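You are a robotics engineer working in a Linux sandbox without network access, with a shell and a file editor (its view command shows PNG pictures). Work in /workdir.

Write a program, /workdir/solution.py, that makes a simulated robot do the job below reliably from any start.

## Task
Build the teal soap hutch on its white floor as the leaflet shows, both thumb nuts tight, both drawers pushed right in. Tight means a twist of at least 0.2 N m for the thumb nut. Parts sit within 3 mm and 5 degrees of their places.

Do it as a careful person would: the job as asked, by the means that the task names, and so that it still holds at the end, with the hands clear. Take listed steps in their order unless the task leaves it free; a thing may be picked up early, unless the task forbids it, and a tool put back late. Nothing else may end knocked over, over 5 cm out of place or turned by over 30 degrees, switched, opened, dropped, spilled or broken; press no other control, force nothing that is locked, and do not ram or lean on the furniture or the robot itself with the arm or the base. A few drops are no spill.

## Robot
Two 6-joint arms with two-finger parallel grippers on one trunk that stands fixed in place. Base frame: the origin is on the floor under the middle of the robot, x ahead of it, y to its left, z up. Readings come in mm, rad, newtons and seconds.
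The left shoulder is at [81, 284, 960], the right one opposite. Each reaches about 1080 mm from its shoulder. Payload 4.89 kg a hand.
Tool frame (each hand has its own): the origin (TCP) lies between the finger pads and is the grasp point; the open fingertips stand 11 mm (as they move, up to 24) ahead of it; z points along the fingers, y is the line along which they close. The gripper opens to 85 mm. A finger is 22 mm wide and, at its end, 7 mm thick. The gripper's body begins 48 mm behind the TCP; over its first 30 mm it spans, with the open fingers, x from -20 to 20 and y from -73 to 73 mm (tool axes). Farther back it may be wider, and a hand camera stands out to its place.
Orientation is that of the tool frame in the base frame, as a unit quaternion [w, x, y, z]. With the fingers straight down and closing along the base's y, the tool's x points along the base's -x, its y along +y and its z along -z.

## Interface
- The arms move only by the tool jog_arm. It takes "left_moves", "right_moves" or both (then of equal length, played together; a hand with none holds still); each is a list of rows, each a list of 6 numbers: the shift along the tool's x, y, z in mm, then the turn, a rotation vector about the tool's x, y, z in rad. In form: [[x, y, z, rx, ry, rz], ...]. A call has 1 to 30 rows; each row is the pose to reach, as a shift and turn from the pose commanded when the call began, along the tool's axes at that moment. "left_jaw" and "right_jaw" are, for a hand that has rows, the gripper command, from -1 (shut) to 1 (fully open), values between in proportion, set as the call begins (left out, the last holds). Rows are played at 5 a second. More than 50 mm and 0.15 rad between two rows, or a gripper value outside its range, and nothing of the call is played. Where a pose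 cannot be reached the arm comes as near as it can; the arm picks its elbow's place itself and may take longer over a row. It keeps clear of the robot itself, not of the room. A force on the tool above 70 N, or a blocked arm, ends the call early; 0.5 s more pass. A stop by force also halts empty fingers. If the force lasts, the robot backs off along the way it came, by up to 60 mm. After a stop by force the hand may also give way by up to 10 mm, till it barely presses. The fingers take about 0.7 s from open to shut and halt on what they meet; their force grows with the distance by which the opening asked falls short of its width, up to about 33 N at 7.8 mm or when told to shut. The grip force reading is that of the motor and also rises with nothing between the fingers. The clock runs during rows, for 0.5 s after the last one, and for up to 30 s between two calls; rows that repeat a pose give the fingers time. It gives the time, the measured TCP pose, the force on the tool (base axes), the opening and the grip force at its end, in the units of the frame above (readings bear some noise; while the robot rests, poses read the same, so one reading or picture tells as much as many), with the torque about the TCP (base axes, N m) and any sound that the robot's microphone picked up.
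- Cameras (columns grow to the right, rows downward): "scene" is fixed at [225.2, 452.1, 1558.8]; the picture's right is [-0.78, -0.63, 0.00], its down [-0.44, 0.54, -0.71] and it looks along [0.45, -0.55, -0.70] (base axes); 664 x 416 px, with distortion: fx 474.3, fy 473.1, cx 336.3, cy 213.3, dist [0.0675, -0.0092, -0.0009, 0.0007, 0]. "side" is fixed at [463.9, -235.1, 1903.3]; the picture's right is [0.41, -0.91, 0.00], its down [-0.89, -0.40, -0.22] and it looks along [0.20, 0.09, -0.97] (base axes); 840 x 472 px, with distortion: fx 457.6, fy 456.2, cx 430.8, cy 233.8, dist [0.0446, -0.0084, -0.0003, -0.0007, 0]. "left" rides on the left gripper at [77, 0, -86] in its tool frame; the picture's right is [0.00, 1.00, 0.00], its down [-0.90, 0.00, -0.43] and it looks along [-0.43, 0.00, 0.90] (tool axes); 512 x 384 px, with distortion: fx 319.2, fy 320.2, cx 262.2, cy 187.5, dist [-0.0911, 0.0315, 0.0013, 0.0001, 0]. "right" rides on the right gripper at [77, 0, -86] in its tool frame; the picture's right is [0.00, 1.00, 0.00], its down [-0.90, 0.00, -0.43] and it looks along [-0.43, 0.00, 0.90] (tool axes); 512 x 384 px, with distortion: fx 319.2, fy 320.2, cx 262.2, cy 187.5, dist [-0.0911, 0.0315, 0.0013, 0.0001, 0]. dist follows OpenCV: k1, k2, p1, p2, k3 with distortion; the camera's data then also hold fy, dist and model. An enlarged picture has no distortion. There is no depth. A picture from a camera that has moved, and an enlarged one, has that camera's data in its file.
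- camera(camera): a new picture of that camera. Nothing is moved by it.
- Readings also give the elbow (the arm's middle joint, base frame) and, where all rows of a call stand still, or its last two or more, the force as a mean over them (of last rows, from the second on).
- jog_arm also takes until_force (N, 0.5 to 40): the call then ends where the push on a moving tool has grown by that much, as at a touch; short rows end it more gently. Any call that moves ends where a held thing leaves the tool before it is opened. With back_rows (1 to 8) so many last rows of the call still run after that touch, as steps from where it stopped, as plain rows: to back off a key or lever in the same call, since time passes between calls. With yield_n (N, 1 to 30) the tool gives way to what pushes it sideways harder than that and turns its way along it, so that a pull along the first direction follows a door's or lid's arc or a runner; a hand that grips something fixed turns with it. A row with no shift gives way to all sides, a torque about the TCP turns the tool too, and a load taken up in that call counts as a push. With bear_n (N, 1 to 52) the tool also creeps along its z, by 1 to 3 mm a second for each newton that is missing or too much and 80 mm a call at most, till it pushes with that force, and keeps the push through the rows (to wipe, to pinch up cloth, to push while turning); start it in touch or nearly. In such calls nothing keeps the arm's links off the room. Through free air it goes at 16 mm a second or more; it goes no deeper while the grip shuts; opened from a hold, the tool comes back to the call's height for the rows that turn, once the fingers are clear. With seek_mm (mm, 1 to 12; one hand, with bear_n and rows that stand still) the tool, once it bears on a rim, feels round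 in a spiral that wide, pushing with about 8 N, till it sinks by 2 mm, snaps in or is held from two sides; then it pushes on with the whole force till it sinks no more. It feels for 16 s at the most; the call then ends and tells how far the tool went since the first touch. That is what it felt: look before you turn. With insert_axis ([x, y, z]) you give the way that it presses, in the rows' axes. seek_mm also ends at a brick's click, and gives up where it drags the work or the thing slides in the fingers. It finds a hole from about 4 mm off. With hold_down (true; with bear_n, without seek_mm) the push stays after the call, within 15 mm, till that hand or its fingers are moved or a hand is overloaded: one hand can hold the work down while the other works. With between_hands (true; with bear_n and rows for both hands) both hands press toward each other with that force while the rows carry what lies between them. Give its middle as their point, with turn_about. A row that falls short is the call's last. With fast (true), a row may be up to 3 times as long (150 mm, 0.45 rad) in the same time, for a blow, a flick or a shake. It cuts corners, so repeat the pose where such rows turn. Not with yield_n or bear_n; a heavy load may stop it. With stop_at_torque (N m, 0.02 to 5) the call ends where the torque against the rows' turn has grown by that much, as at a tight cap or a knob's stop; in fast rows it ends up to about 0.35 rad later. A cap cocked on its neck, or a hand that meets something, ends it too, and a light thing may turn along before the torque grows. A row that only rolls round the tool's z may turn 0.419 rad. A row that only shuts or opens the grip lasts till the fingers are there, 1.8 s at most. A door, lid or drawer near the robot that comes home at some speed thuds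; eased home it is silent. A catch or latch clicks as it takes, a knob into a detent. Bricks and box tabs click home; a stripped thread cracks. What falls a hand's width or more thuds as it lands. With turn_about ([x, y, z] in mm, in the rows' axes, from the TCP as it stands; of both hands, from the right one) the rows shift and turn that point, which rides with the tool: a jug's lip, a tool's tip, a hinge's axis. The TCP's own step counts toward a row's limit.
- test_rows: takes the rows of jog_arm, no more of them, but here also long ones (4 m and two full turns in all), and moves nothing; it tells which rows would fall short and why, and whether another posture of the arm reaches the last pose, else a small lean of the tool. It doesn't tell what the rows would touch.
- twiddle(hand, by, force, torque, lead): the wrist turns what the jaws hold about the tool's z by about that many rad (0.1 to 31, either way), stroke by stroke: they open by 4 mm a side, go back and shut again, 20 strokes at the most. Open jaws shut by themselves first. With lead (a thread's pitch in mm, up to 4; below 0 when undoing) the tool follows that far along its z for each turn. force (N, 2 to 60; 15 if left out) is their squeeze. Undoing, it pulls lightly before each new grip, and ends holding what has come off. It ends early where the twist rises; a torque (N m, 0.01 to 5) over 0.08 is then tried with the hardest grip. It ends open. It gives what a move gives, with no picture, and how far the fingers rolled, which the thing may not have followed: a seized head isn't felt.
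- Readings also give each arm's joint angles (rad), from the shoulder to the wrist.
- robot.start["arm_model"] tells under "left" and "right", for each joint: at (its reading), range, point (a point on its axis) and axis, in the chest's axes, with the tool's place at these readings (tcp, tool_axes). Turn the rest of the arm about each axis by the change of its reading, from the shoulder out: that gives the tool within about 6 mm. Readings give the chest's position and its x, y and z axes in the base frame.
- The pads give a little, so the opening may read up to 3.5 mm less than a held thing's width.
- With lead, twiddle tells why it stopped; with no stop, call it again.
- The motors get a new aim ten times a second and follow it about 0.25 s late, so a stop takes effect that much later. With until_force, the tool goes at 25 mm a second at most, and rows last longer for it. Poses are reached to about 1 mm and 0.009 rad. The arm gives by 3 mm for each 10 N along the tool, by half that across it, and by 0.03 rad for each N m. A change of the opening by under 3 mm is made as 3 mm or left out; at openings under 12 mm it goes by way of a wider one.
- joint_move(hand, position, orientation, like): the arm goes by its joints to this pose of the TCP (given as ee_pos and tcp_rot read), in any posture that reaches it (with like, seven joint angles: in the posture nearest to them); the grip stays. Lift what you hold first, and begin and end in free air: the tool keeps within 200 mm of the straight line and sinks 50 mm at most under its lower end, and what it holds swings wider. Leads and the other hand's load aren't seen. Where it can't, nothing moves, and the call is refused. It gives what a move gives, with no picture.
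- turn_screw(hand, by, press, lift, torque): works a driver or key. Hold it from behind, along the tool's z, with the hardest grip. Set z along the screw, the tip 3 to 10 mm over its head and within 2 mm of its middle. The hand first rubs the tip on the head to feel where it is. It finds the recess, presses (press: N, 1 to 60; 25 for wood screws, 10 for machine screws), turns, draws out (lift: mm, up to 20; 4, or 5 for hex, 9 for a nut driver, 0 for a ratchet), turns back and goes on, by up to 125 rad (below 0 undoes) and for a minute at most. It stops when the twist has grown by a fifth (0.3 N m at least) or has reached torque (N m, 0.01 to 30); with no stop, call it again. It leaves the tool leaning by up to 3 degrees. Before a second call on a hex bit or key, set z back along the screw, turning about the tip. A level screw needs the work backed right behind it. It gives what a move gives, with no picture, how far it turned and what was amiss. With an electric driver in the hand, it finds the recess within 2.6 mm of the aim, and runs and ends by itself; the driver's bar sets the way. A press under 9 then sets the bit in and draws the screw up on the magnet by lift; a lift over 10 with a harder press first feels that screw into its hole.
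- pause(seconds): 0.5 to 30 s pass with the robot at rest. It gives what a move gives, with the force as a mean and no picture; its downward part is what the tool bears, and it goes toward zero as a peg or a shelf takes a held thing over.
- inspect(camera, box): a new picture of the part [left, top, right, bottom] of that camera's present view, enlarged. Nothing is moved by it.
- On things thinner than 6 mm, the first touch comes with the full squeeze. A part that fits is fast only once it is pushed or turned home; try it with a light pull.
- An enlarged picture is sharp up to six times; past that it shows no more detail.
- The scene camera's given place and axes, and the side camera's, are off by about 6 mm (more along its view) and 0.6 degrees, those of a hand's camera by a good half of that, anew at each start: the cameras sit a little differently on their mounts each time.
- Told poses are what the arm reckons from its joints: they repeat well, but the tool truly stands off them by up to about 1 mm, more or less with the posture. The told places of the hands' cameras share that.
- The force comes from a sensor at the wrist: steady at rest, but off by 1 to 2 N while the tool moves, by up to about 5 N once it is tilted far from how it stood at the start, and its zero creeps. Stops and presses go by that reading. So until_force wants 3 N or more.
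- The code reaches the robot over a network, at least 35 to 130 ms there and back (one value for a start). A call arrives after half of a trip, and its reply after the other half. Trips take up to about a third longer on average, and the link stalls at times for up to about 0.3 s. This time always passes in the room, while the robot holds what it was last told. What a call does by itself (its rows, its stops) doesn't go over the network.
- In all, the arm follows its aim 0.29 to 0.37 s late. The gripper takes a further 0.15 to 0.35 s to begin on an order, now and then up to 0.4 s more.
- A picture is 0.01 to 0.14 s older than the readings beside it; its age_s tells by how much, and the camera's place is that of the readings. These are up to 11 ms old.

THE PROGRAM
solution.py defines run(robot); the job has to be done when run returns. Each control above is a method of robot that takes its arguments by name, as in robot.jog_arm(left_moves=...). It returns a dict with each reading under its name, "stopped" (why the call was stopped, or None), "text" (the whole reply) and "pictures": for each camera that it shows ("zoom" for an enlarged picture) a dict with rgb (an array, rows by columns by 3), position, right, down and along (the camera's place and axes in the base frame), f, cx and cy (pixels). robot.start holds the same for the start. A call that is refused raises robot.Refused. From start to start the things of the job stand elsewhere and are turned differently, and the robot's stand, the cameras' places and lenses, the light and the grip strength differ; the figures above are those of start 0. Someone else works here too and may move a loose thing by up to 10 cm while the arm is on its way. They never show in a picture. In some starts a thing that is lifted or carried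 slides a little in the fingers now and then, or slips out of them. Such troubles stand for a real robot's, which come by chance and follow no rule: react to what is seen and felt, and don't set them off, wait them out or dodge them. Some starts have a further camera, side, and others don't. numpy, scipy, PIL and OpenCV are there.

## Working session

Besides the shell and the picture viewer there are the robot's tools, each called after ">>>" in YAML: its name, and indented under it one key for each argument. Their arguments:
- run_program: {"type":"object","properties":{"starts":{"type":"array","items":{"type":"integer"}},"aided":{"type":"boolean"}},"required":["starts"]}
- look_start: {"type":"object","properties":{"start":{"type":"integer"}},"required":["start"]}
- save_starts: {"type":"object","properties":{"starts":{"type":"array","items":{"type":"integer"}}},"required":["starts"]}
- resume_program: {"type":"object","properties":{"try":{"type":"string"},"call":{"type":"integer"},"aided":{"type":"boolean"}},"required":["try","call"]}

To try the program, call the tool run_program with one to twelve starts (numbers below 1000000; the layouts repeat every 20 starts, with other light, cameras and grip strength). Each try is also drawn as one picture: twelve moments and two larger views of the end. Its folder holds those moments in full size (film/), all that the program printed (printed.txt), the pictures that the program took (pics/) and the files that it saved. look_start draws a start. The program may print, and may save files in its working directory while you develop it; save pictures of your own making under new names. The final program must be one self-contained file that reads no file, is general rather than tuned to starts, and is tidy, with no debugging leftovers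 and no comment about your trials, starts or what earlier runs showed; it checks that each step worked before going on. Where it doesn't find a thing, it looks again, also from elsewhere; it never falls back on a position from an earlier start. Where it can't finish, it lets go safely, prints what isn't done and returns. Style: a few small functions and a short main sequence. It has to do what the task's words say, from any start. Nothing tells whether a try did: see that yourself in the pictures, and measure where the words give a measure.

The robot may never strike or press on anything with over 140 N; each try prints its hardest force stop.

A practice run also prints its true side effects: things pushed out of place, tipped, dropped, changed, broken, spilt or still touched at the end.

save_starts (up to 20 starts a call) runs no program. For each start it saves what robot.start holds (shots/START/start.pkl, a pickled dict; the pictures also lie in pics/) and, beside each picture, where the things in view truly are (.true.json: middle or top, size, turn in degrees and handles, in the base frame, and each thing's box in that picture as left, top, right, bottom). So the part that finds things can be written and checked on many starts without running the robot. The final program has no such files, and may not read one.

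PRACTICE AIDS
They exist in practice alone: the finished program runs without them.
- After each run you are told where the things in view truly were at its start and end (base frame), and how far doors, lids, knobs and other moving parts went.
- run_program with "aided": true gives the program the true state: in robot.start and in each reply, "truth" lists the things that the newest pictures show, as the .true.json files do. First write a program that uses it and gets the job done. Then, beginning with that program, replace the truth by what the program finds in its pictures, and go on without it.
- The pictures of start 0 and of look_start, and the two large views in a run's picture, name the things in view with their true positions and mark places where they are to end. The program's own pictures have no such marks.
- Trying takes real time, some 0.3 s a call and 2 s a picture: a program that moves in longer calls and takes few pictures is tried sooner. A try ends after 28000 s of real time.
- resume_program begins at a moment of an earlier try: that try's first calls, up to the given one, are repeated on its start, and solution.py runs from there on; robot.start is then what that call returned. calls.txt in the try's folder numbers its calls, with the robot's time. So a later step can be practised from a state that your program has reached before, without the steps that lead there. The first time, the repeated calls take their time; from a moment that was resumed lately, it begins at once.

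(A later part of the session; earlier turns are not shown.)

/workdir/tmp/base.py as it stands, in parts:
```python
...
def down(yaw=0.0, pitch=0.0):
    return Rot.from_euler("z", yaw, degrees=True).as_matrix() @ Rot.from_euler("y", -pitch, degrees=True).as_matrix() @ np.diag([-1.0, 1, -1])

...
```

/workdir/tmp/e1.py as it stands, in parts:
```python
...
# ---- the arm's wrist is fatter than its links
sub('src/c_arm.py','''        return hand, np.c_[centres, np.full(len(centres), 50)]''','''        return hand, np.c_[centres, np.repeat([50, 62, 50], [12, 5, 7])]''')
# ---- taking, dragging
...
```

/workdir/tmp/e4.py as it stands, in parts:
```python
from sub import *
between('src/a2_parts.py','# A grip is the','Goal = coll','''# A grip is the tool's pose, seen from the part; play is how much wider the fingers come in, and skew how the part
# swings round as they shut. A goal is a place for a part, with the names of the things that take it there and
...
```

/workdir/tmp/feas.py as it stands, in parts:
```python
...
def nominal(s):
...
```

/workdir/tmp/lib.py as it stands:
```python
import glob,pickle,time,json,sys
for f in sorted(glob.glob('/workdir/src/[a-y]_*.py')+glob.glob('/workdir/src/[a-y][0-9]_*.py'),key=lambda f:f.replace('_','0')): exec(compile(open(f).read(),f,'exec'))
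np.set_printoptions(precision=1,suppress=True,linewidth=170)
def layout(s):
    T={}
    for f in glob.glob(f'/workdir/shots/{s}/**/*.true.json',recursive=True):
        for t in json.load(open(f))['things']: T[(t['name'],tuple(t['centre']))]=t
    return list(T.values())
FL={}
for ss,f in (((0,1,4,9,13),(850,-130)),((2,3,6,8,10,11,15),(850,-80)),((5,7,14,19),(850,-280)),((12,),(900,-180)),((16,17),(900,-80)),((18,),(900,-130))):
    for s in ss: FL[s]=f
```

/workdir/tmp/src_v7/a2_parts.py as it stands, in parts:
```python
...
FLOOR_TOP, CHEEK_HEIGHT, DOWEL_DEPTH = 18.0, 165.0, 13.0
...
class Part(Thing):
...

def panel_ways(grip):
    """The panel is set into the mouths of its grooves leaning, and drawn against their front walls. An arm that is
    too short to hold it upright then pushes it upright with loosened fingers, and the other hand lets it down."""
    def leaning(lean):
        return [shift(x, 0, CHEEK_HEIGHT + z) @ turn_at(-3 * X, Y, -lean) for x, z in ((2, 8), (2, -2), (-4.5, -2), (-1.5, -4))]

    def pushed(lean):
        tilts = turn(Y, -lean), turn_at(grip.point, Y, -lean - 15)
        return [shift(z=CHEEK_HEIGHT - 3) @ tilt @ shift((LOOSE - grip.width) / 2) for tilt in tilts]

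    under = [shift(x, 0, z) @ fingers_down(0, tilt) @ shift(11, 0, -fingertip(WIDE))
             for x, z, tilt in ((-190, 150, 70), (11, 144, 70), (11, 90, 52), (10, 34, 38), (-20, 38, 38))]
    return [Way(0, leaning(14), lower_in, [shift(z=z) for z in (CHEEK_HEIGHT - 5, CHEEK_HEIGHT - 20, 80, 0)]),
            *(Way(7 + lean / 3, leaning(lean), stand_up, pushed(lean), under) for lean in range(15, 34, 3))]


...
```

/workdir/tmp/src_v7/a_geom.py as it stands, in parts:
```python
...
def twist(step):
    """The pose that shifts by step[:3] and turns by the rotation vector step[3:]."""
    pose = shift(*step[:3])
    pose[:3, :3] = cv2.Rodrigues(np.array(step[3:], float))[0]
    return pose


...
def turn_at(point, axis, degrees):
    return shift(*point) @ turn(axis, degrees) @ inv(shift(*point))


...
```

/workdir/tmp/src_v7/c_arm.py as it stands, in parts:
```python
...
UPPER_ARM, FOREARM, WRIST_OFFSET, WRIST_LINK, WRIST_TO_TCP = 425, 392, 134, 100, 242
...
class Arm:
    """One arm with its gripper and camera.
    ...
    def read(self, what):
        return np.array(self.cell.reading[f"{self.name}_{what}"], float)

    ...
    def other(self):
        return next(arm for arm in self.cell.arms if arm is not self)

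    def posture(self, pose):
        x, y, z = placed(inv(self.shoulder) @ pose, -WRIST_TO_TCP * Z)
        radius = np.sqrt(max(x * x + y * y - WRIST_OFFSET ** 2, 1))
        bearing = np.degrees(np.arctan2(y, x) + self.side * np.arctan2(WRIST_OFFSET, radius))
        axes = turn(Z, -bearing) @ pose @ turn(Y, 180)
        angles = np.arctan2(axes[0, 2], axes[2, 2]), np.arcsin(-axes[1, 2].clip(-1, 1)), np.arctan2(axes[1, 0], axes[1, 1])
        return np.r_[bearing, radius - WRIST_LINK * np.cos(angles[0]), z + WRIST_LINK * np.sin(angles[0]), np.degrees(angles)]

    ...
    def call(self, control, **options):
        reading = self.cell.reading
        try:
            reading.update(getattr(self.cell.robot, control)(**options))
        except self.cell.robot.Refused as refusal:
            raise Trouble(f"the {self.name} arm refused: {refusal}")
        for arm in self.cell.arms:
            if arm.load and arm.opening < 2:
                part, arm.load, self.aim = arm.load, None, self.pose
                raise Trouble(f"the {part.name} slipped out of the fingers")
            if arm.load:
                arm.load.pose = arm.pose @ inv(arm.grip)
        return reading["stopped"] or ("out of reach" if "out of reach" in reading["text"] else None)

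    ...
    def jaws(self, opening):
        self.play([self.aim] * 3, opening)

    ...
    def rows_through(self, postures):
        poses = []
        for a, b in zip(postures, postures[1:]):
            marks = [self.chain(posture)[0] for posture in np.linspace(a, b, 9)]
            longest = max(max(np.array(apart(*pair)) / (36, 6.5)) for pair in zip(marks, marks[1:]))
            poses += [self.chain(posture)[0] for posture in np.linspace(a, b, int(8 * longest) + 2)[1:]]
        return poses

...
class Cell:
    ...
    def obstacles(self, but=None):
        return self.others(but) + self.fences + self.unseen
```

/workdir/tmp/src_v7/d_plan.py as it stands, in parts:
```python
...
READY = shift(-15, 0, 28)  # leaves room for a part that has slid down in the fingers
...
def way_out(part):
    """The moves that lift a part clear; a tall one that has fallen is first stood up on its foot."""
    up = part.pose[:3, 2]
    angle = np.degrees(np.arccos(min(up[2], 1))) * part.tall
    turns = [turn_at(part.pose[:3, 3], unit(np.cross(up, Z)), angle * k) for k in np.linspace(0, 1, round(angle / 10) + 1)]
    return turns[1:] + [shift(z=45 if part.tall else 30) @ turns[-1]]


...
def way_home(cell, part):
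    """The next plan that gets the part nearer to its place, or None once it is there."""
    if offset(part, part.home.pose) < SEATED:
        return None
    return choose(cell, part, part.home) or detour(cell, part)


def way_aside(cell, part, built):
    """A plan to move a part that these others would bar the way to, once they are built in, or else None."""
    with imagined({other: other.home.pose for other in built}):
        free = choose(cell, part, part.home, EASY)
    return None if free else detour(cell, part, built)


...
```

```bash
cd /workdir; ls runs | sed 's/_start.*//' | uniq -c | tr '\n' ' '; echo; grep -H "LOST" runs/*/printed.txt | grep -v "real [0-9]" | cut -c1-200; echo; grep -h "left the tool" runs/*/printed.txt | cut -c1-260 | head -20
```

```text
      1 002       1 003       1 004       1 005       1 006       1 007       8 008       1 009       1 010       1 011       4 012       1 013       1 014       1 015       1 016       1 017       1 018       1 019       4 020       4 021       8 022       8 023       1 024      12 025      12 026       4 027       6 028      12 029 
runs/021_start25/printed.txt:  #85 LOST the dowel slipped out of the fingers at [706.3 -38.1 929.9] 't: 211.7\nleft_ee_pos: [429.2, 470.4, 1159.9]\nleft_tcp_rot: [0.087, 0.0, 0.996, -0.001]\nleft_ft_f
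runs/021_start38/printed.txt:  #127 LOST the right cheek slipped out of the fingers at [840.6 150.6 886.1] 't: 288.5\nleft_ee_pos: [431.6, 471.9, 1160.3]\nleft_tcp_rot: [0.087, 0.004, 0.996, -0.001]\n
runs/022_start38/printed.txt:  #152 LOST the left cheek slipped out of the fingers at [897.0 67.3 1008.4]  []
runs/023_start43/printed.txt:  #140 LOST the right cheek slipped out of the fingers at [804.7 143.6 935.3]  []
runs/023_start43/printed.txt:  #157 LOST the right cheek slipped out of the fingers at [784.6 198.9 882.9]  []
runs/023_start58/printed.txt:  #323 LOST the thumb nut slipped out of the fingers at [917.8 -273.5 1011.5]  []
runs/025_start60/printed.txt:  #33 LOST the dowel slipped out of the fingers at [651.0 172.1 907.3]  []
runs/025_start63/printed.txt:  #33 LOST the dowel slipped out of the fingers at [821.7 -40.6 936.2]  ['heard: thud']
runs/025_start67/printed.txt:  #412 LOST the thumb nut slipped out of the fingers at [703.6 12.2 799.1]  []
runs/025_start67/printed.txt:  #438 LOST the thumb nut slipped out of the fingers at [748.0 -12.3 936.1]  ['heard: thud']
runs/025_start67/printed.txt:  #463 LOST the thumb nut slipped out of the fingers at [683.4 -15.3 945.6]  []
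runs/025_start69/printed.txt:  #32 LOST the roof slipped out of the fingers at [729.7 -131.7 813.0]  []
runs/025_start72/printed.txt:  #104 LOST the dowel slipped out of the fingers at [697.8 187.0 819.0]  []
runs/026_start82/printed.txt:  #437 LOST the thumb nut slipped out of the fingers at [729.3 218.7 935.9]  ['heard: thud']
runs/026_start87/printed.txt:  #33 LOST the dowel slipped out of the fingers at [736.3 -75.6 931.6]  ['heard: thud']
runs/026_start96/printed.txt:  #797 LOST the left arm refused: row 1 steps farther than a row can; nothing moved at [932.3 57.8 967.9]  []
runs/026_start96/printed.txt:  #907 LOST the thumb nut slipped out of the fingers at [912.7 52.4 1025.4]  []
runs/026_start96/printed.txt:  #932 LOST the thumb nut slipped out of the fingers at [929.2 61.7 1090.5]  []
runs/026_start96/printed.txt:  #957 LOST the thumb nut slipped out of the fingers at [917.7 50.3 1011.3]  []
runs/027_start100/printed.txt:  #45 LOST the dowel slipped out of the fingers at [811.0 -63.9 935.9]  []
runs/027_start100/printed.txt:  #97 LOST the dowel slipped out of the fingers at [751.2 -14.7 934.8]  []
runs/027_start100/printed.txt:  #148 LOST the dowel slipped out of the fingers at [621.6 152.1 928.1]  []
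runs/027_start100/printed.txt:  #201 LOST the dowel slipped out of the fingers at [581.5 277.9 900.2]  []
runs/027_start102/printed.txt:  #45 LOST the dowel slipped out of the fingers at [734.2 117.5 931.0]  []
runs/027_start102/printed.txt:  #98 LOST the dowel slipped out of the fingers at [746.7 47.0 932.2]  []
runs/027_start102/printed.txt:  #150 LOST the dowel slipped out of the fingers at [660.3 219.8 925.5]  []
runs/027_start102/printed.txt:  #245 LOST the dowel slipped out of the fingers at [644.2 204.8 874.7]  []
runs/027_start107/printed.txt:  #45 LOST the dowel slipped out of the fingers at [648.2 19.3 889.0]  []
runs/027_start107/printed.txt:  #97 LOST the dowel slipped out of the fingers at [716.4 -62.3 932.6]  []
runs/027_start107/printed.txt:  #122 LOST the dowel slipped out of the fingers at [711.3 -27.9 790.3]  []
runs/027_start107/printed.txt:  #288 LOST the dowel slipped out of the fingers at [703.8 -62.8 935.4]  []
runs/027_start107/printed.txt:  #340 LOST the dowel slipped out of the fingers at [595.3 48.3 868.2]  []
runs/027_start116/printed.txt:  #45 LOST the dowel slipped out of the fingers at [698.7 220.6 899.3]  []
runs/027_start116/printed.txt:  #99 LOST the dowel slipped out of the fingers at [648.6 162.0 919.4]  ['heard: thud']
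runs/027_start116/printed.txt:  #194 LOST the dowel slipped out of the fingers at [742.6 184.7 919.3]  []
runs/027_start116/printed.txt:  #246 LOST the dowel slipped out of the fingers at [709.9 174.3 877.7]  []
runs/028_start122/printed.txt:  #36 LOST the right cheek slipped out of the fingers at [804.1 -182.3 960.5]  []
runs/028_start125/printed.txt:  #35 LOST the right cheek slipped out of the fingers at [858.6 -355.3 1010.7]  []
runs/028_start125/printed.txt:  #87 LOST the left cheek slipped out of the fingers at [846.7 -144.7 992.8]  []
runs/028_start132/printed.txt:  #35 LOST the right cheek slipped out of the fingers at [870.3 -198.5 948.2]  []
runs/028_start132/printed.txt:  #86 LOST the left cheek slipped out of the fingers at [898.0 49.6 1005.0]  []
runs/028_start136/printed.txt:  #35 LOST the right cheek slipped out of the fingers at [860.2 -137.4 948.8]  []
runs/028_start136/printed.txt:  #86 LOST the left cheek slipped out of the fingers at [899.8 86.9 1012.9]  []
runs/028_start138/printed.txt:  #35 LOST the right cheek slipped out of the fingers at [841.2 148.6 933.5]  []
runs/028_start138/printed.txt:  #88 LOST the left cheek slipped out of the fingers at [888.7 220.2 991.5]  []
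runs/029_start141/printed.txt:  #154 LOST the left cheek slipped out of the fingers at [841.7 219.8 941.5]  []
runs/029_start141/printed.txt:  #238 LOST the shelf slipped out of the fingers at [911.9 -440.0 806.6]  []
runs/029_start143/printed.txt:  #57 LOST the dowel slipped out of the fingers at [778.5 -219.1 873.6]  ['heard: thud']
runs/029_start147/printed.txt:  #420 LOST the thumb nut slipped out of the fingers at [646.6 -45.2 901.7]  []
runs/029_start157/printed.txt:  #155 LOST the left cheek slipped out of the fingers at [897.6 202.7 999.4]  []
runs/029_start158/printed.txt:  #216 LOST the shelf slipped out of the fingers at [931.4 -450.0 930.9]  []

  #172 t333 l n5 [-0.0 -0.0 -40.0 0.0 -0.0 -0.0]  -> [898.8 -79.0 1090.7] F[2.1 1.8 2.4] T[-0.04 0.10 -0.09] o20.5 g1 stopped in row 5 (left: the held thing left the tool; the commanded p 
  #334 t761 l n3 [-19.3 0.0 -23.0 -0.0 0.0 -0.0]  -> [680.8 66.4 799.7] F[-0.3 -0.7 2.4] T[-0.05 0.11 0.01] o0.0 g18 stopped in row 3 (left: the held thing left the tool; the commanded p 
  #482 t1084 l n19 [-8.0 15.1 6.3 51.7 -0.4 66.6] {'stop_at_torque': 0.3, 'left_jaw': -1.0} -> [922.2 53.7 970.6] F[0.3 -0.2 2.1] T[-0.04 0.15 -0.01] o0.0 g22 stopped in row 8 (left: the held thing left the tool; the commanded p 
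  #322 t818 r n4 [15.0 -0.0 -26.0 -0.0 -0.0 -0.0]  -> [727.3 -157.0 790.5] F[0.0 -0.1 0.4] T[-0.06 -0.07 -0.06] o66.0 g0 stopped in row 4 (righ): the held thing left the tool; the commanded  
```

```bash
cd /workdir; cat tmp/feas.py; cat tmp/d2.py; cat tmp/mock.py; nproc; free -g
```

```text
from lib import *
class C(Cell):
    def __init__(s): pass
import os; ONLY=[x for x in os.environ.get('ONLY','').split(',') if x]
def nominal(s):
    c=C(); c.reading=pickle.load(open(f'/workdir/shots/{s}/start.pkl','rb')); c.arms=[Arm(c,'left',1),Arm(c,'right',-1)]
    F=shift(*FL[s],740); c.floor=Thing('floor',floor_shape(),F); T=layout(s)
    P=lambda t:shift(*t['centre'][:2],740)@turn(Z,t['yaw']+90)
    get=lambda n:sorted([t for t in T if t['name']==n],key=lambda t:t['centre'][1])
    parts=[]
    def add(p,pose): p.pose=pose; parts.append(p)
    for h,y in zip(HOLES,PEGS): add(dowel(h),F@shift(-200,355+y,5))
    add(cheek('right cheek',-1),F@shift(-20,279.5,5)); add(cheek('left cheek',1),F@shift(-20,349.5,5))
    add(panel(),F@shift(-15,415,5)@turn(Z,90))
    for t in get('divided shelf')[:1]: add(shelf(),P(t))
    add(rod(),F@shift(-5,215,29)@turn(Z,90))
    for t in get('hutch roof')[:1]: add(roof(),P(t))
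    for t,side in zip(get('thumb nut'),(-1,1)): add(nut(side),P(t))
    for t,side in zip(get('token drawer')[::-1],(1,-1)): add(drawer(side),P(t)@shift(8.5))
    c.things=[c.floor,Thing('dowel strip',strip_shape(),F@shift(-200,355,5)),Thing('comb',comb_shape(),parts[4].pose),Thing('rests',rests_shape(),parts[8].pose)]+parts
    c.fences=[Thing("leaflet", [box("white", (200, 400), both(1400), (0, 280))], F)]; c.unseen=[]; settle(c,parts)
    return c,parts
def show(p,pl):
    a=pl.arm; tk=p.pose@pl.take@pl.grip.pose; tilt=np.degrees(np.arccos(-pl.grip.pose[2,2])); lean=np.degrees(np.arccos(min(1,pl.way.held[0][2,2])))
    return f'{p.name[:6]}:{a.name[0]} c{pl.cost:.0f} y{pl.grip.point[1]:.0f} t{tilt:.0f} l{lean:.0f} sp{a.spare(tk):.0f}/{min(a.spare(w@pl.grip.pose) for w in pl.way.held+list(pl.way.after)):.0f}'+(' '+pl.way.finish.__name__ if p.name=='back panel' else '')
if __name__=='__main__':
  for s in map(int,sys.argv[1:]):
    c,parts=nominal(s); o=f'{s} {FL[s]}'; t0=time.time()
    def move(pl,p):
        global o
        o+=f' | DETOUR {pl.way.finish.__name__} {show(p,pl)} by {pl.goal.pose[:2,3]-p.pose[:2,3]} yaw {np.degrees(np.arctan2(pl.goal.pose[1,0],pl.goal.pose[0,0])):.0f} {time.time()-t0:.0f}s'; p.pose=pl.goal.pose
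    try:
        pl=way_aside(c,parts[9],parts[:9])
        if pl: move(pl,parts[9])
        for p in parts:
            if not ONLY or p.name in ONLY:
                pl=way_home(c,p)
                if pl.goal is not p.home: move(pl,p); pl=way_home(c,p)
                if p.name!='dowel' or pl.cost>8: o+=' | '+show(p,pl)
            p.pose=p.home.pose
    except Failure as e: o+=f' FAIL {e}'
    print(o,f'{time.time()-t0:.0f}s',flush=True)
from feas import *
def cell_at(run,layout,n):
    c,parts=nominal(layout); d=pickle.load(open(f'/workdir/runs/{run}/snap{n:04d}.pkl','rb'))
    pool=list(c.things)
    for name,P,h in d['things']:
        t=min([t for t in pool if t.name==name],key=lambda t:min(np.linalg.norm(t.pose[:2,3]-P[:2,3]),np.linalg.norm(t.home.pose[:2,3]-P[:2,3]) if h and hasattr(t,'home') else 1e9)); pool.remove(t); t.pose=P
    return c,parts
def why(c,part,grips):
    for g in grips:
        for arm in c.arms:
            best=None
            for al in part.alike:
                pose=part.pose@al@g.pose; near=[pose,pose@shift(z=-30),pose@shift(z=-70)]; sp=min(arm.spare(p) for p in near)
                if sp<4: continue
                G=np.min([arm.gaps(p,wider(g),c.obstacles()) for p in near],0); k=G.argmin()
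                o=(G[k],(['bench']+[t.name for t in c.obstacles()])[k],round(sp))
                best=o if best is None else max(best,o)
            print(g.width,g.point,round(np.degrees(np.arccos(-g.pose[2,2]))),arm.name,best)
if __name__=='__main__':
    c,parts=cell_at('026_start87',7,51); p=parts[0]
    ax=unit(np.array([-0.98,0.18,0])); p.pose=shift(712.3,-29.2,743.8)@turn(Z,169.6)@turn(Y,90)@shift(z=-17.5)
    why(c,p,[g for g in p.grips if g.cost>=RARE])
    print(c.span)
    for spot in itertools.islice(spots(c,p,p.rests[0]),12):
        with imagined({p:spot.pose}): on=choose(c,p,p.home,40)
        pl=choose(c,p,spot,RARE+14); print(spot.pose[:3,3],spot.pose[:3,2],on and on.cost,pl and pl.cost)
"""mock.py LAYOUT [drop=part:mode,...] : runs solution.py on a kinematic stand-in (no physics) to catch code errors"""
import sys,os,importlib.util
sys.path.insert(0,'/workdir/tmp')
from feas import *
class Mock:
    class Refused(Exception): pass
    def __init__(s,layout,hooks=None):
        s.c,s.parts=nominal(layout); s.start=dict(s.c.reading); s.t=0; [setattr(p,'faces',[(a,b,'pale',d) for a,b,_,d in p.faces]) for p in s.parts[:4]]; LAB['pale']=(75,10,28); s.hooks=hooks or (lambda m,e,*a:None)
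        s.pose={a.name:a.pose for a in s.c.arms}; s.open={a.name:85.0 for a in s.c.arms}; s.held={}; s.turns={}; s.tight=False
    def reply(s,stopped=None):
        r=dict(t=s.t,stopped=stopped,text=stopped or '')
        for h,P in s.pose.items():
            r.update({h+'_ee_pos':P[:3,3].tolist(),h+'_tcp_rot':np.roll(Rotation.from_matrix(P[:3,:3]).as_quat(),1).tolist(),h+'_opening':s.open[h],h+'_gripper_force':0,h+'_ft_force':[0,0,0],h+'_ft_torque':[0,0,0.5*(h in s.held and s.turns.get(s.held[h][0],0)>3 and s.tight)]})
        return r
    def pause(s,seconds): return s.reply()
    def jog_arm(s,**o):
        h='left' if 'left_moves' in o else 'right'; rows=o[h+'_moves']; assert 1<=len(rows)<=30; s.t+=len(rows)/5+.5; P0=s.pose[h]; stopped=None
        prev=SAME
        for r in rows:
            d=step_between(prev,twist(r)); prev=twist(r)
            if np.linalg.norm(d[:3])>50 or np.linalg.norm(d[3:])>.15: raise s.Refused(f'row too long {d}')
        if h+'_jaw' in o:
            s.tight=False
            want=(o[h+'_jaw']+1)*42.5
            if want<1 and h not in s.held:
                s.open[h]=0
                for p in s.parts:
                    g=np.array([(x,y,z) for x in (-9,0,9) for y in np.arange(-42,42.1,.25) for z in (5,12,19)]); ins=p.distance(placed(P0,g))<0
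                    if ins.any() and abs(g[ins,1]).min()<2:
                        ys=np.unique(g[ins,1]); run=np.split(ys,np.flatnonzero(np.diff(ys)>.3)+1); run=min(run,key=lambda r:abs(r).min())
                        w={'dowel':8,'thumb nut':27,'rod':9.5}.get(p.name,np.ptp(run)); s.open[h]=w-1; s.held[h]=(p,inv(P0)@p.pose); s.hooks(s,'grasp',h,p)
            elif want>=1:
                s.open[h]=want
                if h in s.held:
                    p,_=s.held.pop(h); d=apart(p.pose,p.home.pose)[0]
                    homes=[q.home.pose for q in s.parts if q.name==p.name]; home=min(homes,key=lambda H:apart(p.pose,H)[0]); d=apart(p.pose,home)[0]
                    if d<18 or (p.name=='back panel' and p.pose[2,3]>900 and 0): p.pose=home
        if 'stop_at_torque' in o and h in s.held:
            p=s.held[h][0]; s.turns[p]=s.turns.get(p,0)+1
            if s.turns[p]>3: s.tight=True; rows=rows[:8]; stopped='stopped in row 8: the torque grew'
        for r in rows:
            if h in s.held and 'until_force' in o:
                p,G=s.held[h]; Q=P0@twist(r)@G; H=min([q.home.pose for q in s.parts if q.name==p.name],key=lambda H:apart(Q,H)[0])
                if Q[2,3]<p.pose[2,3] and ((apart(Q,H)[0]<80 and Q[2,3]<H[2,3]-.5+7*(p.name=='thumb nut')) or p.at(Q).points()[:,2].min()<739.5): stopped='the force on the tool changed'; break
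            s.pose[h]=P0@twist(r)
            if h in s.held:
                s.held[h][0].pose=s.pose[h]@s.held[h][1]
                if s.hooks(s,'carry',h,s.held[h][0]): s.held.pop(h); s.open[h]=0; stopped='the held thing left the tool'; break
            else:
                for p in s.parts:
                    if p.name=='back panel' and p.pose[2,3]>900 and 'until_force' in o and np.linalg.norm(r[3:])>.2: p.pose=p.home.pose
                    if p.name=='drawer' and 'until_force' in o and abs(p.pose[2,3]-758)<8 and apart(p.pose,p.home.pose)[0]<70:
                        tip=placed(s.pose[h],[0,0,24]); 
                        if abs(tip[1]-p.pose[1,3])<10 and tip[2]<800 and tip[0]>p.pose[0,3]-80: p.pose=shift(min(tip[0]+80,p.home.pose[0,3]),*p.home.pose[1:3,3])
                        if apart(p.pose,p.home.pose)[0]<.1 and o['until_force']==4 and p.distance(gripper(round(s.open[h])).at(s.pose[h]).points()).min()<0: stopped='the force on the tool changed'
                if stopped: break
        s.hooks(s,'moved',h)
        return s.reply(stopped)
    def inspect(s,camera,box):
        a=[a for a in s.c.arms if a.name==camera][0]; k=min(512/(box[2]-box[0]),384/(box[3]-box[1])); P=s.pose[camera]@a.camera
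        w,h=512,384; box=[(box[0]+box[2])/2-256/k,(box[1]+box[3])/2-192/k]
        d=dict(f=a.lens.f*k,cx=(a.lens.centre[0]-box[0]+.5)*k-.5,cy=(a.lens.centre[1]-box[1]+.5)*k-.5,position=P[:3,3],right=P[:3,0],down=P[:3,1],along=P[:3,2],rgb=np.zeros((h,w,3)))
        p=Picture(dict(d,f=2*d['f'],cx=2*d['cx']+.5,cy=2*d['cy']+.5,rgb=np.zeros((2*h,2*w,3))),SAME); p.hands=[gripper(round(s.open[n])).at(s.pose[n]) for n in s.pose]
        _,look,col=render(p,s.c.things); col=col*(0.75+0.5*((look%997)/997))[...,None].astype(np.float32)
        d['rgb']=(cv2.resize(cv2.cvtColor(col,cv2.COLOR_Lab2RGB),(w,h),interpolation=cv2.INTER_AREA)*255).clip(0,255).astype(np.uint8)
        return dict(pictures=dict(zoom=d))
def go(layout,hooks=None):
    os.makedirs(f'/workdir/tmp/mk{layout}',exist_ok=True); os.chdir(f'/workdir/tmp/mk{layout}')
    spec=importlib.util.spec_from_file_location('sol','/workdir/solution.py'); m=importlib.util.module_from_spec(spec); spec.loader.exec_module(m)
    r=Mock(layout,hooks); m.run(r); print('TRUE',[round(float(min(offset(p,q.home.pose) for q in r.parts if q.name==p.name)),1) for p in r.parts])
if __name__=='__main__': go(int(sys.argv[1]))
2
               total        used        free      shared  buff/cache   available
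Mem:               3           0           3           0           0           3
Swap:              0           0           0
```

```bash
cd /workdir; cd tmp; (ONLY="back panel" OMP_NUM_THREADS=1 python feas.py 0 2 5 7 12 16 17 18 > f1.txt 2>&1); cat f1.txt; cat lib.py | head -30
```

```text
0 (850, -130) | back p:r c15 y40 t60 l14 sp21/18 lower_in 15s
2 (850, -80) | back p:l c16 y-20 t40 l18 sp286/41 stand_up 16s
5 (850, -280) | DETOUR set_down roof:r c1 y0 t0 l0 sp238/274 by [-37.6  -1.4] yaw 0 14s | back p:r c12 y-20 t50 l14 sp83/8 lower_in 43s
7 (850, -280) | back p:r c12 y-20 t50 l14 sp83/8 lower_in 32s
12 (900, -180) | DETOUR set_down roof:r c1 y0 t0 l0 sp155/174 by [-20.9  -0.4] yaw 0 15s | back p:l c28 y-60 t40 l33 sp275/14 stand_up 22s
16 (900, -80) | back p:l c20 y-20 t30 l30 sp224/32 stand_up 10s
17 (900, -80) | back p:l c20 y-20 t30 l30 sp224/32 stand_up 10s
18 (900, -130) | back p:l c23 y-40 t30 l33 sp236/26 stand_up 8s
import glob,pickle,time,json,sys
for f in sorted(glob.glob('/workdir/src/[a-y]_*.py')+glob.glob('/workdir/src/[a-y][0-9]_*.py'),key=lambda f:f.replace('_','0')): exec(compile(open(f).read(),f,'exec'))
np.set_printoptions(precision=1,suppress=True,linewidth=170)
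def layout(s):
    T={}
    for f in glob.glob(f'/workdir/shots/{s}/**/*.true.json',recursive=True):
        for t in json.load(open(f))['things']: T[(t['name'],tuple(t['centre']))]=t
    return list(T.values())
FL={}
for ss,f in (((0,1,4,9,13),(850,-130)),((2,3,6,8,10,11,15),(850,-80)),((5,7,14,19),(850,-280)),((12,),(900,-180)),((16,17),(900,-80)),((18,),(900,-130))):
    for s in ss: FL[s]=f
```

```bash
cd /workdir; python - <<'E'
import re
p='src/a2_parts.py'; s=open(p).read()
old=s[s.index('def panel_ways(grip):'):s.index('    def pushed(lean):')]
new='''def panel_ways(grip):
    """The panel is set into the mouths of its grooves leaning, one corner after the other, and drawn against their
    front walls. An arm that is too short to hold it upright then pushes it upright with loosened fingers, and the
    other hand lets it down."""
    def leaning(lean):
        sideways = (-2, -2, -2, -2, 2, 2, 1.5, 0)
        left = ((2, 7), (2, -2), (-3.5, -2), (-1, -3.5), (-1, -3.5), (-1, -3.5), (-1.5, -3.5), (-1.5, -4))
        right = ((2, 13), (2, 4.5), (2, 4.5), (2, 4), (2, 4), (2, -2), (-4, -2), (-1.5, -4))
        return [twist([(x + u) / 2, y, CHEEK_HEIGHT + (z + w) / 2, (z - w) / 265, 0, (u - x) / 265]) @ turn_at(-3 * X, Y, -lean)
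                for y, (x, z), (u, w) in zip(sideways, left, right)]

'''
s=s.replace(old,new); open(p,'w').write(s)
p='src/c_arm.py'; s=open(p).read()
s=s.replace('''            if arm.load and arm.opening < 2:
                part, arm.load, self.aim = arm.load, None, self.pose
''','''            if arm.load and (arm.opening < 2 or "left the tool" in reading["text"]):
                part, arm.load, self.aim = arm.load, None, self.pose
                arm.jaws(arm.opening + 10)
''')
open(p,'w').write(s)
E
cd tmp; (ONLY="back panel" OMP_NUM_THREADS=1 python feas.py 0 2 7 16 > f1.txt 2>&1 & ONLY="back panel" OMP_NUM_THREADS=1 python feas.py 12 18 14 19 > f2.txt 2>&1; wait); cat f1.txt f2.txt
```

```text
0 (850, -130) | back p:r c15 y40 t60 l14 sp21/18 lower_in 17s
2 (850, -80) | back p:l c17 y-20 t40 l21 sp286/57 stand_up 19s
7 (850, -280) | back p:r c12 y-20 t50 l14 sp83/8 lower_in 40s
16 (900, -80) | back p:l c20 y-20 t40 l30 sp257/34 stand_up 11s
12 (900, -180) | DETOUR set_down roof:r c1 y0 t0 l0 sp155/174 by [-20.9  -0.4] yaw 0 13s | back p:l c28 y-60 t40 l33 sp275/14 stand_up 21s
18 (900, -130) | back p:l c23 y-40 t30 l33 sp236/26 stand_up 9s
14 (850, -280) | back p:r c12 y-20 t50 l14 sp83/8 lower_in 42s
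19 (850, -280) | back p:r c12 y-20 t50 l14 sp83/8 lower_in 39s
```

```bash
cd /workdir; cat > tmp/r1.py <<'E'
from feas import *
old_route=Arm.route
def route(self, goal):
    ends = np.array([self.posture(self.aim), self.posture(goal)])
    things, balls = self.cell.obstacles(self.load), self.other.balls(self.other.pose)
    needed = np.minimum(self.gaps(self.aim, self.opening, things, self.load, balls) - 0.5, 2)
    options = set()
    for up, back in itertools.product((0, 50, 110, 180, 260), (0, 90, 190)):
        ups, backs = (ends[:, 2].min() + up - ends[:, 2]).clip(0), (ends[:, 1] - ends[:, 1].max() + back).clip(0)
        options |= {(back, up, back, up), (backs[0], ups[0], backs[1], ups[1])} | ({(back, ups[0], back, ups[1]), (backs[0], up, backs[1], up)} if MIX else set())
    best, least = None, np.inf
    for o in sorted(options, key=sum):
        cost = sum(o) / 600
        if cost >= least:
            break
        vias = ends.copy(); vias[:, 1:3] += np.reshape(o, (2, 2)) * [-1, 1]
        vias[:, 1] = np.minimum(vias[:, 1], np.sqrt(np.maximum((UPPER_ARM + FOREARM - 12) ** 2 - vias[:, 2] ** 2, 0)))
        poses = self.rows_through([ends[0], *vias, ends[1]] if cost else ends)
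        for pose in poses[:-1]:
            gaps = self.gaps(pose, self.opening, things, self.load, balls)
            cost += np.exp(1.5 - gaps / (11 if self.load else 7)).sum() if (gaps > needed).all() else np.inf
            if self.load: cost += max(self.cell.span[0][0] + 40 - pose[0, 3], 0) / 60 + max(gaps[0] - 70, 0) / K
            if cost >= least:
                break
        else:
            best, least, self.o = poses, cost, o
    return best
def setpose(a,P,o):
    a.cell.reading[a.name+'_ee_pos']=P[:3,3].tolist(); a.cell.reading[a.name+'_tcp_rot']=np.roll(Rotation.from_matrix(P[:3,:3]).as_quat(),1).tolist(); a.cell.reading[a.name+'_opening']=o; a.aim=P
def stats(a,poses):
    if not poses: return 'none'
    G=np.array([a.gaps(p,a.opening,a.cell.obstacles(a.load),a.load) for p in poses]); h=G[:,0]
    return f'n{len(poses):2d} mean{h.mean():4.0f} max{h.max():4.0f} gap{np.sort(G[2:-3].min(1))[0] if len(G)>6 else 0:3.0f} x{min(p[0,3] for p in poses):4.0f}'
for s in map(int,sys.argv[1:]):
    c,parts=nominal(s); print('layout',s)
    for a in c.arms: setpose(a,a.rest,85)
    pl=way_aside(c,parts[9],parts[:9])
    if pl: parts[9].pose=pl.goal.pose
    for p in parts:
        pl=way_home(c,p); a=pl.arm; p.pose=p.pose@pl.take
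        setpose(a,way_out(p)[-1]@p.pose@pl.grip.pose,pl.grip.width); a.load,a.grip=p,pl.grip.pose; goal=READY@pl.way.held[0]@a.grip
        out=f'{p.name[:7]:7s} {a.name[0]} '; t=time.time(); r=old_route(a,goal); t=time.time()-t; out+=stats(a,r)+f' {t:.1f}s'
        for MIX,K in ((0,200),(1,200),(1,100)):
            t=time.time(); r=route(a,goal); t=time.time()-t; out+=' | '+stats(a,r)+f' {t:.1f}s'
        print(out,np.round(a.o),flush=True)
        a.load=None; setpose(a,a.rest,85); p.pose=p.home.pose
E
cd tmp; (OMP_NUM_THREADS=1 python r1.py 0 7 > f1.txt 2>&1 & OMP_NUM_THREADS=1 python r1.py 2 16 > f2.txt 2>&1; wait); cat f1.txt f2.txt
```

```text
layout 0
dowel   r n22 mean 134 max 162 gap 66 x 650 0.1s | n17 mean  82 max  85 gap 32 x 650 0.4s | n17 mean  82 max  85 gap 32 x 650 0.6s | n17 mean  82 max  85 gap 32 x 650 0.6s [ 0. 50.  0. 33.]
dowel   r n23 mean 135 max 162 gap 65 x 650 0.1s | n18 mean  82 max  85 gap 30 x 650 0.4s | n18 mean  82 max  85 gap 30 x 650 0.6s | n18 mean  82 max  85 gap 30 x 650 0.7s [ 0. 50.  0. 33.]
dowel   r n22 mean 173 max 232 gap 43 x 650 0.2s | n16 mean  82 max 102 gap 49 x 578 0.6s | n16 mean  83 max 102 gap 49 x 578 0.9s | n16 mean  82 max 102 gap 49 x 578 0.9s [86. 48. 90. 50.]
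dowel   l n22 mean 175 max 232 gap 39 x 649 0.3s | n13 mean  78 max  85 gap 20 x 649 0.6s | n13 mean  78 max  85 gap 20 x 649 0.8s | n13 mean  78 max  85 gap 20 x 649 0.8s [ 0. 50. 90. 33.]
right c r n17 mean 105 max 124 gap 68 x 794 0.1s | n16 mean  98 max 107 gap 68 x 794 0.5s | n16 mean  98 max 107 gap 68 x 794 0.8s | n16 mean  98 max 107 gap 68 x 794 0.9s [ 0. 50.  0. 33.]
left ch l n11 mean 104 max 124 gap103 x 841 0.1s | n10 mean  94 max 100 gap 98 x 841 0.3s | n10 mean  94 max 100 gap 98 x 841 0.5s | n10 mean  94 max 100 gap 98 x 841 0.6s [ 0. 50.  0. 24.]
back pa r n40 mean 252 max 309 gap 57 x 747 0.4s | n40 mean 212 max 336 gap 35 x 646 0.9s | n40 mean 212 max 336 gap 35 x 646 1.4s | n38 mean 140 max 230 gap  5 x 646 1.4s [190. 180. 190.   0.]
shelf   r n29 mean 252 max 335 gap 30 x 662 0.3s | n20 mean 163 max 210 gap 22 x 662 0.6s | n20 mean 163 max 210 gap 22 x 662 1.0s | n20 mean 163 max 210 gap 22 x 662 1.0s [190. 180.   0.  83.]
rod     r n59 mean 275 max 330 gap 33 x 685 0.6s | n51 mean 158 max 228 gap 19 x 733 1.1s | n52 mean 159 max 228 gap 19 x 685 1.8s | n52 mean 159 max 228 gap 19 x 685 1.8s [ 90. 180.  90.  51.]
roof    r n20 mean 238 max 316 gap 56 x 669 0.3s | n12 mean 177 max 242 gap 40 x 669 0.7s | n12 mean 177 max 242 gap 40 x 669 1.1s | n12 mean 177 max 242 gap 40 x 669 1.1s [  0. 110.  90.   0.]
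thumb n r n28 mean 247 max 311 gap 81 x 677 0.2s | n20 mean 124 max 242 gap 30 x 602 0.8s | n20 mean 145 max 242 gap 52 x 602 1.2s | n20 mean 124 max 242 gap 30 x 602 1.2s [90  0 90  0]
thumb n l n18 mean 217 max 302 gap 91 x 696 0.1s | n12 mean 170 max 242 gap 58 x 696 0.6s | n12 mean 170 max 242 gap 58 x 696 0.9s | n12 mean 170 max 242 gap 58 x 696 1.0s [ 0. 50. 90.  0.]
drawer  r n22 mean 171 max 229 gap 31 x 593 0.4s | n18 mean 126 max 159 gap 18 x 593 0.8s | n18 mean 126 max 159 gap 18 x 593 1.2s | n15 mean  73 max  80 gap 80 x 511 1.2s [90. 50. 90. 31.]
drawer  r n29 mean 183 max 229 gap 31 x 593 0.5s | n21 mean  83 max  99 gap 27 x 505 0.9s | n22 mean 130 max 159 gap 21 x 593 1.4s | n21 mean  75 max  80 gap 27 x 505 1.2s [90. 50. 90. 31.]
layout 7
dowel   r n23 mean 135 max 162 gap 64 x 650 0.1s | n18 mean  80 max  85 gap 48 x 641 0.4s | n18 mean  80 max  85 gap 48 x 641 0.7s | n18 mean  80 max  85 gap 48 x 641 0.7s [10. 50. 90. 33.]
dowel   r n23 mean 135 max 162 gap 63 x 650 0.1s | n18 mean  82 max  85 gap 28 x 650 0.4s | n18 mean  82 max  85 gap 28 x 650 0.6s | n18 mean  82 max  85 gap 28 x 650 0.6s [ 0. 50.  0. 33.]
dowel   r n24 mean 179 max 232 gap 36 x 650 0.3s | n17 mean  83 max  94 gap 21 x 628 0.5s | n17 mean  83 max  94 gap 21 x 628 0.8s | n17 mean  83 max  94 gap 21 x 628 0.8s [25. 50. 90. 42.]
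dowel   r n21 mean 172 max 232 gap 39 x 649 0.2s | n13 mean  78 max  87 gap 49 x 575 0.5s | n13 mean  78 max  87 gap 49 x 575 0.7s | n13 mean  78 max  87 gap 49 x 575 0.6s [90. 50. 43. 35.]
right c r n17 mean 106 max 124 gap101 x 841 0.1s | n16 mean  96 max 102 gap 99 x 841 0.4s | n16 mean  96 max 102 gap 99 x 841 0.7s | n16 mean  96 max 102 gap 99 x 841 0.8s [ 0. 50.  0. 28.]
left ch r n11 mean 104 max 124 gap103 x 840 0.0s | n10 mean  96 max 104 gap100 x 840 0.4s | n10 mean  96 max 104 gap100 x 840 0.6s | n10 mean  96 max 104 gap100 x 840 0.6s [ 0. 50.  0. 30.]
back pa r n59 mean 244 max 302 gap140 x 843 0.4s | n59 mean 140 max 268 gap 32 x 685 1.5s | n59 mean 140 max 268 gap 32 x 685 2.4s | n59 mean 118 max 218 gap 19 x 685 2.3s [190.  50. 190.   0.]
shelf   r n29 mean 253 max 338 gap 81 x 662 0.2s | n19 mean 159 max 210 gap  7 x 662 0.6s | n19 mean 159 max 210 gap  7 x 662 1.0s | n19 mean 159 max 210 gap  7 x 662 1.0s [190. 180.   0.  78.]
rod     r n27 mean 236 max 329 gap 39 x 685 0.4s | n26 mean 137 max 159 gap 10 x 632 0.8s | n22 mean 141 max 159 gap 16 x 685 1.1s | n22 mean 141 max 159 gap 16 x 685 1.1s [ 90. 110.  90.   0.]
roof    r n42 mean 244 max 308 gap 42 x 679 0.3s | n40 mean 161 max 242 gap 33 x 651 0.9s | n40 mean 161 max 242 gap 33 x 651 1.5s | n36 mean 129 max 242 gap 25 x 591 1.5s [90. 50. 90.  0.]
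thumb n r n23 mean 222 max 296 gap 65 x 646 0.1s | n17 mean 169 max 242 gap 41 x 646 0.6s | n17 mean 169 max 242 gap 41 x 646 0.8s | n17 mean 169 max 242 gap 41 x 646 0.8s [ 0. 50. 90.  0.]
thumb n r n20 mean 213 max 303 gap 76 x 703 0.1s | n17 mean 156 max 242 gap 37 x 703 0.6s | n17 mean 156 max 242 gap 37 x 703 0.9s | n17 mean 156 max 242 gap 37 x 703 0.9s [ 0. 50. 90.  0.]
drawer  r n22 mean 171 max 229 gap 31 x 593 0.3s | n14 mean  72 max  80 gap 45 x 520 0.6s | n14 mean  72 max  80 gap 45 x 520 0.9s | n14 mean  72 max  80 gap 45 x 520 0.9s [90. 50. 74. 31.]
drawer  r n27 mean 180 max 229 gap 31 x 593 0.4s | n23 mean 131 max 159 gap 15 x 593 0.8s | n21 mean  75 max  80 gap 46 x 503 1.2s | n21 mean  75 max  80 gap 46 x 503 1.2s [90. 50. 90. 31.]
layout 2
dowel   r n22 mean 134 max 162 gap 66 x 650 0.1s | n18 mean  84 max  92 gap 33 x 650 0.4s | n18 mean  84 max  92 gap 33 x 650 0.6s | n18 mean  84 max  92 gap 33 x 650 0.7s [ 0. 50.  0. 40.]
dowel   r n24 mean 135 max 162 gap 64 x 650 0.2s | n19 mean  71 max  85 gap 29 x 650 0.5s | n19 mean  71 max  85 gap 29 x 650 0.8s | n19 mean  71 max  85 gap 29 x 650 0.8s [ 0. 50.  0. 11.]
dowel   l n29 mean 183 max 232 gap 41 x 650 0.3s | n24 mean  76 max 102 gap 45 x 650 0.7s | n24 mean  76 max 102 gap 45 x 650 1.1s | n24 mean  76 max 102 gap 45 x 650 1.1s [  0.  28. 190.  50.]
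dowel   l n21 mean 176 max 232 gap 39 x 649 0.3s | n13 mean  78 max  85 gap 23 x 649 0.5s | n13 mean  78 max  85 gap 23 x 649 0.8s | n13 mean  78 max  85 gap 23 x 649 0.7s [ 0. 50. 90. 33.]
right c r n18 mean 104 max 124 gap 66 x 791 0.1s | n17 mean  98 max 109 gap 65 x 791 0.5s | n17 mean  98 max 109 gap 65 x 791 0.8s | n16 mean  96 max 109 gap 98 x 720 0.8s [90. 50.  0. 35.]
left ch l n11 mean 104 max 124 gap103 x 841 0.1s | n10 mean  94 max 100 gap 99 x 841 0.4s | n10 mean  94 max 100 gap 99 x 841 0.6s | n10 mean  94 max 100 gap 99 x 841 0.7s [ 0. 50.  0. 25.]
back pa l n23 mean 219 max 298 gap 52 x 808 0.2s | n23 mean 219 max 298 gap 52 x 808 0.8s | n23 mean 219 max 298 gap 52 x 808 1.2s | n19 mean 176 max 268 gap  6 x 808 1.2s [ 0 50  0 50]
shelf   r n44 mean 259 max 314 gap 34 x 663 0.4s | n41 mean 240 max 282 gap 34 x 663 0.9s | n41 mean 240 max 282 gap 34 x 663 1.4s | n39 mean 175 max 210 gap 14 x 604 1.5s [190. 180.  64.  70.]
rod     l n31 mean 269 max 325 gap 52 x 690 0.4s | n27 mean 186 max 228 gap 24 x 595 0.8s | n28 mean 136 max 158 gap 23 x 595 1.3s | n28 mean 136 max 158 gap 23 x 595 1.2s [190. 110. 190.   0.]
roof    r n17 mean 221 max 312 gap108 x 596 0.3s | n15 mean 183 max 292 gap 38 x 596 0.7s | n14 mean 163 max 242 gap 38 x 596 1.0s | n14 mean 163 max 242 gap 38 x 596 1.1s [90. 50. 90.  0.]
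thumb n r n22 mean 224 max 306 gap 77 x 632 0.1s | n16 mean 168 max 242 gap 54 x 632 0.6s | n16 mean 168 max 242 gap 54 x 632 1.0s | n16 mean 154 max 242 gap 38 x 632 1.0s [ 0.  0. 90.  0.]
thumb n l n14 mean 184 max 284 gap 50 x 702 0.1s | n13 mean 159 max 242 gap 55 x 702 0.6s | n13 mean 159 max 242 gap 55 x 702 1.0s | n10 mean 144 max 242 gap 25 x 721 1.0s [0 0 0 0]
drawer  r n22 mean 171 max 229 gap 31 x 593 0.4s | n21 mean 166 max 210 gap 31 x 593 0.8s | n21 mean 166 max 210 gap 31 x 593 1.2s | n15 mean  73 max  80 gap 41 x 514 1.1s [90. 50. 90. 31.]
drawer  r n25 mean 177 max 229 gap 31 x 593 0.4s | n21 mean 129 max 159 gap 22 x 593 0.8s | n21 mean 129 max 159 gap 22 x 593 1.1s | n17 mean  73 max  80 gap 56 x 507 1.1s [78. 50. 90. 31.]
layout 16
dowel   r n22 mean 133 max 162 gap 66 x 700 0.1s | n18 mean  86 max 100 gap 34 x 700 0.4s | n18 mean  86 max 100 gap 34 x 700 0.7s | n18 mean  86 max 100 gap 34 x 700 0.7s [ 0. 50.  0. 48.]
dowel   r n48 mean 190 max 232 gap 90 x 700 0.3s | n40 mean  78 max 102 gap 31 x 700 0.7s | n40 mean  78 max 102 gap 31 x 700 1.0s | n40 mean  78 max 102 gap 31 x 700 1.0s [ 0 50  0 50]
dowel   l n34 mean 233 max 295 gap 43 x 700 0.3s | n24 mean 113 max 162 gap 23 x 700 0.7s | n26 mean  79 max 102 gap 51 x 653 0.9s | n26 mean  79 max 102 gap 51 x 653 1.0s [ 48.  50. 190.  50.]
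dowel   l n21 mean 177 max 232 gap 39 x 699 0.2s | n13 mean  78 max  85 gap 21 x 699 0.4s | n13 mean  78 max  85 gap 21 x 699 0.6s | n13 mean  78 max  85 gap 21 x 699 0.6s [ 0. 50. 90. 33.]
right c r n18 mean 104 max 124 gap 65 x 836 0.1s | n17 mean  97 max 108 gap 65 x 836 0.5s | n17 mean  97 max 108 gap 65 x 836 0.8s | n16 mean  95 max 108 gap 97 x 765 0.8s [90. 50.  0. 34.]
left ch l n11 mean 104 max 124 gap103 x 890 0.1s | n10 mean  94 max 100 gap 98 x 890 0.3s | n10 mean  94 max 100 gap 98 x 890 0.6s | n10 mean  94 max 100 gap 98 x 890 0.6s [ 0. 50.  0. 24.]
back pa l n23 mean 218 max 292 gap 54 x 858 0.2s | n22 mean 223 max 274 gap 46 x 858 0.7s | n22 mean 223 max 274 gap 46 x 858 1.2s | n19 mean 176 max 268 gap  9 x 858 1.1s [ 0 50  0 50]
shelf   r n30 mean 258 max 340 gap128 x 622 0.3s | n21 mean 165 max 210 gap 34 x 709 0.5s | n21 mean 165 max 210 gap 34 x 709 0.9s | n21 mean 165 max 210 gap 34 x 709 0.9s [190. 180.   0.  83.]
rod     l n27 mean 237 max 317 gap 42 x 736 0.3s | n25 mean 204 max 235 gap 27 x 736 0.7s | n25 mean 204 max 235 gap 24 x 736 1.2s | n28 mean 147 max 165 gap 23 x 641 1.1s [190. 110. 190.  19.]
roof    r n15 mean 183 max 292 gap 66 x 640 0.2s | n12 mean 177 max 242 gap 36 x 729 0.5s | n14 mean 163 max 242 gap 42 x 640 0.8s | n14 mean 163 max 242 gap 42 x 640 0.9s [90. 50. 90.  0.]
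thumb n r n25 mean 209 max 292 gap 68 x 665 0.2s | n19 mean 151 max 242 gap 45 x 665 0.6s | n19 mean 151 max 242 gap 45 x 665 0.9s | n19 mean 135 max 242 gap 27 x 665 0.9s [ 0.  0. 90.  0.]
thumb n l n15 mean 178 max 278 gap 50 x 747 0.1s | n14 mean 164 max 242 gap 57 x 747 0.5s | n14 mean 164 max 242 gap 57 x 747 0.8s | n11 mean 135 max 242 gap 29 x 766 0.8s [0 0 0 0]
drawer  r n27 mean 223 max 309 gap 33 x 643 0.3s | n15 mean  80 max  99 gap 28 x 562 0.6s | n15 mean  73 max  80 gap 28 x 562 1.0s | n15 mean  73 max  80 gap 28 x 562 0.9s [90. 50. 90. 31.]
drawer  r n46 mean 196 max 229 gap 31 x 643 0.7s | n40 mean  86 max  99 gap 35 x 557 1.3s | n40 mean  77 max  80 gap 35 x 557 1.9s | n40 mean  77 max  80 gap 35 x 557 1.8s [90. 50. 90. 31.]
```

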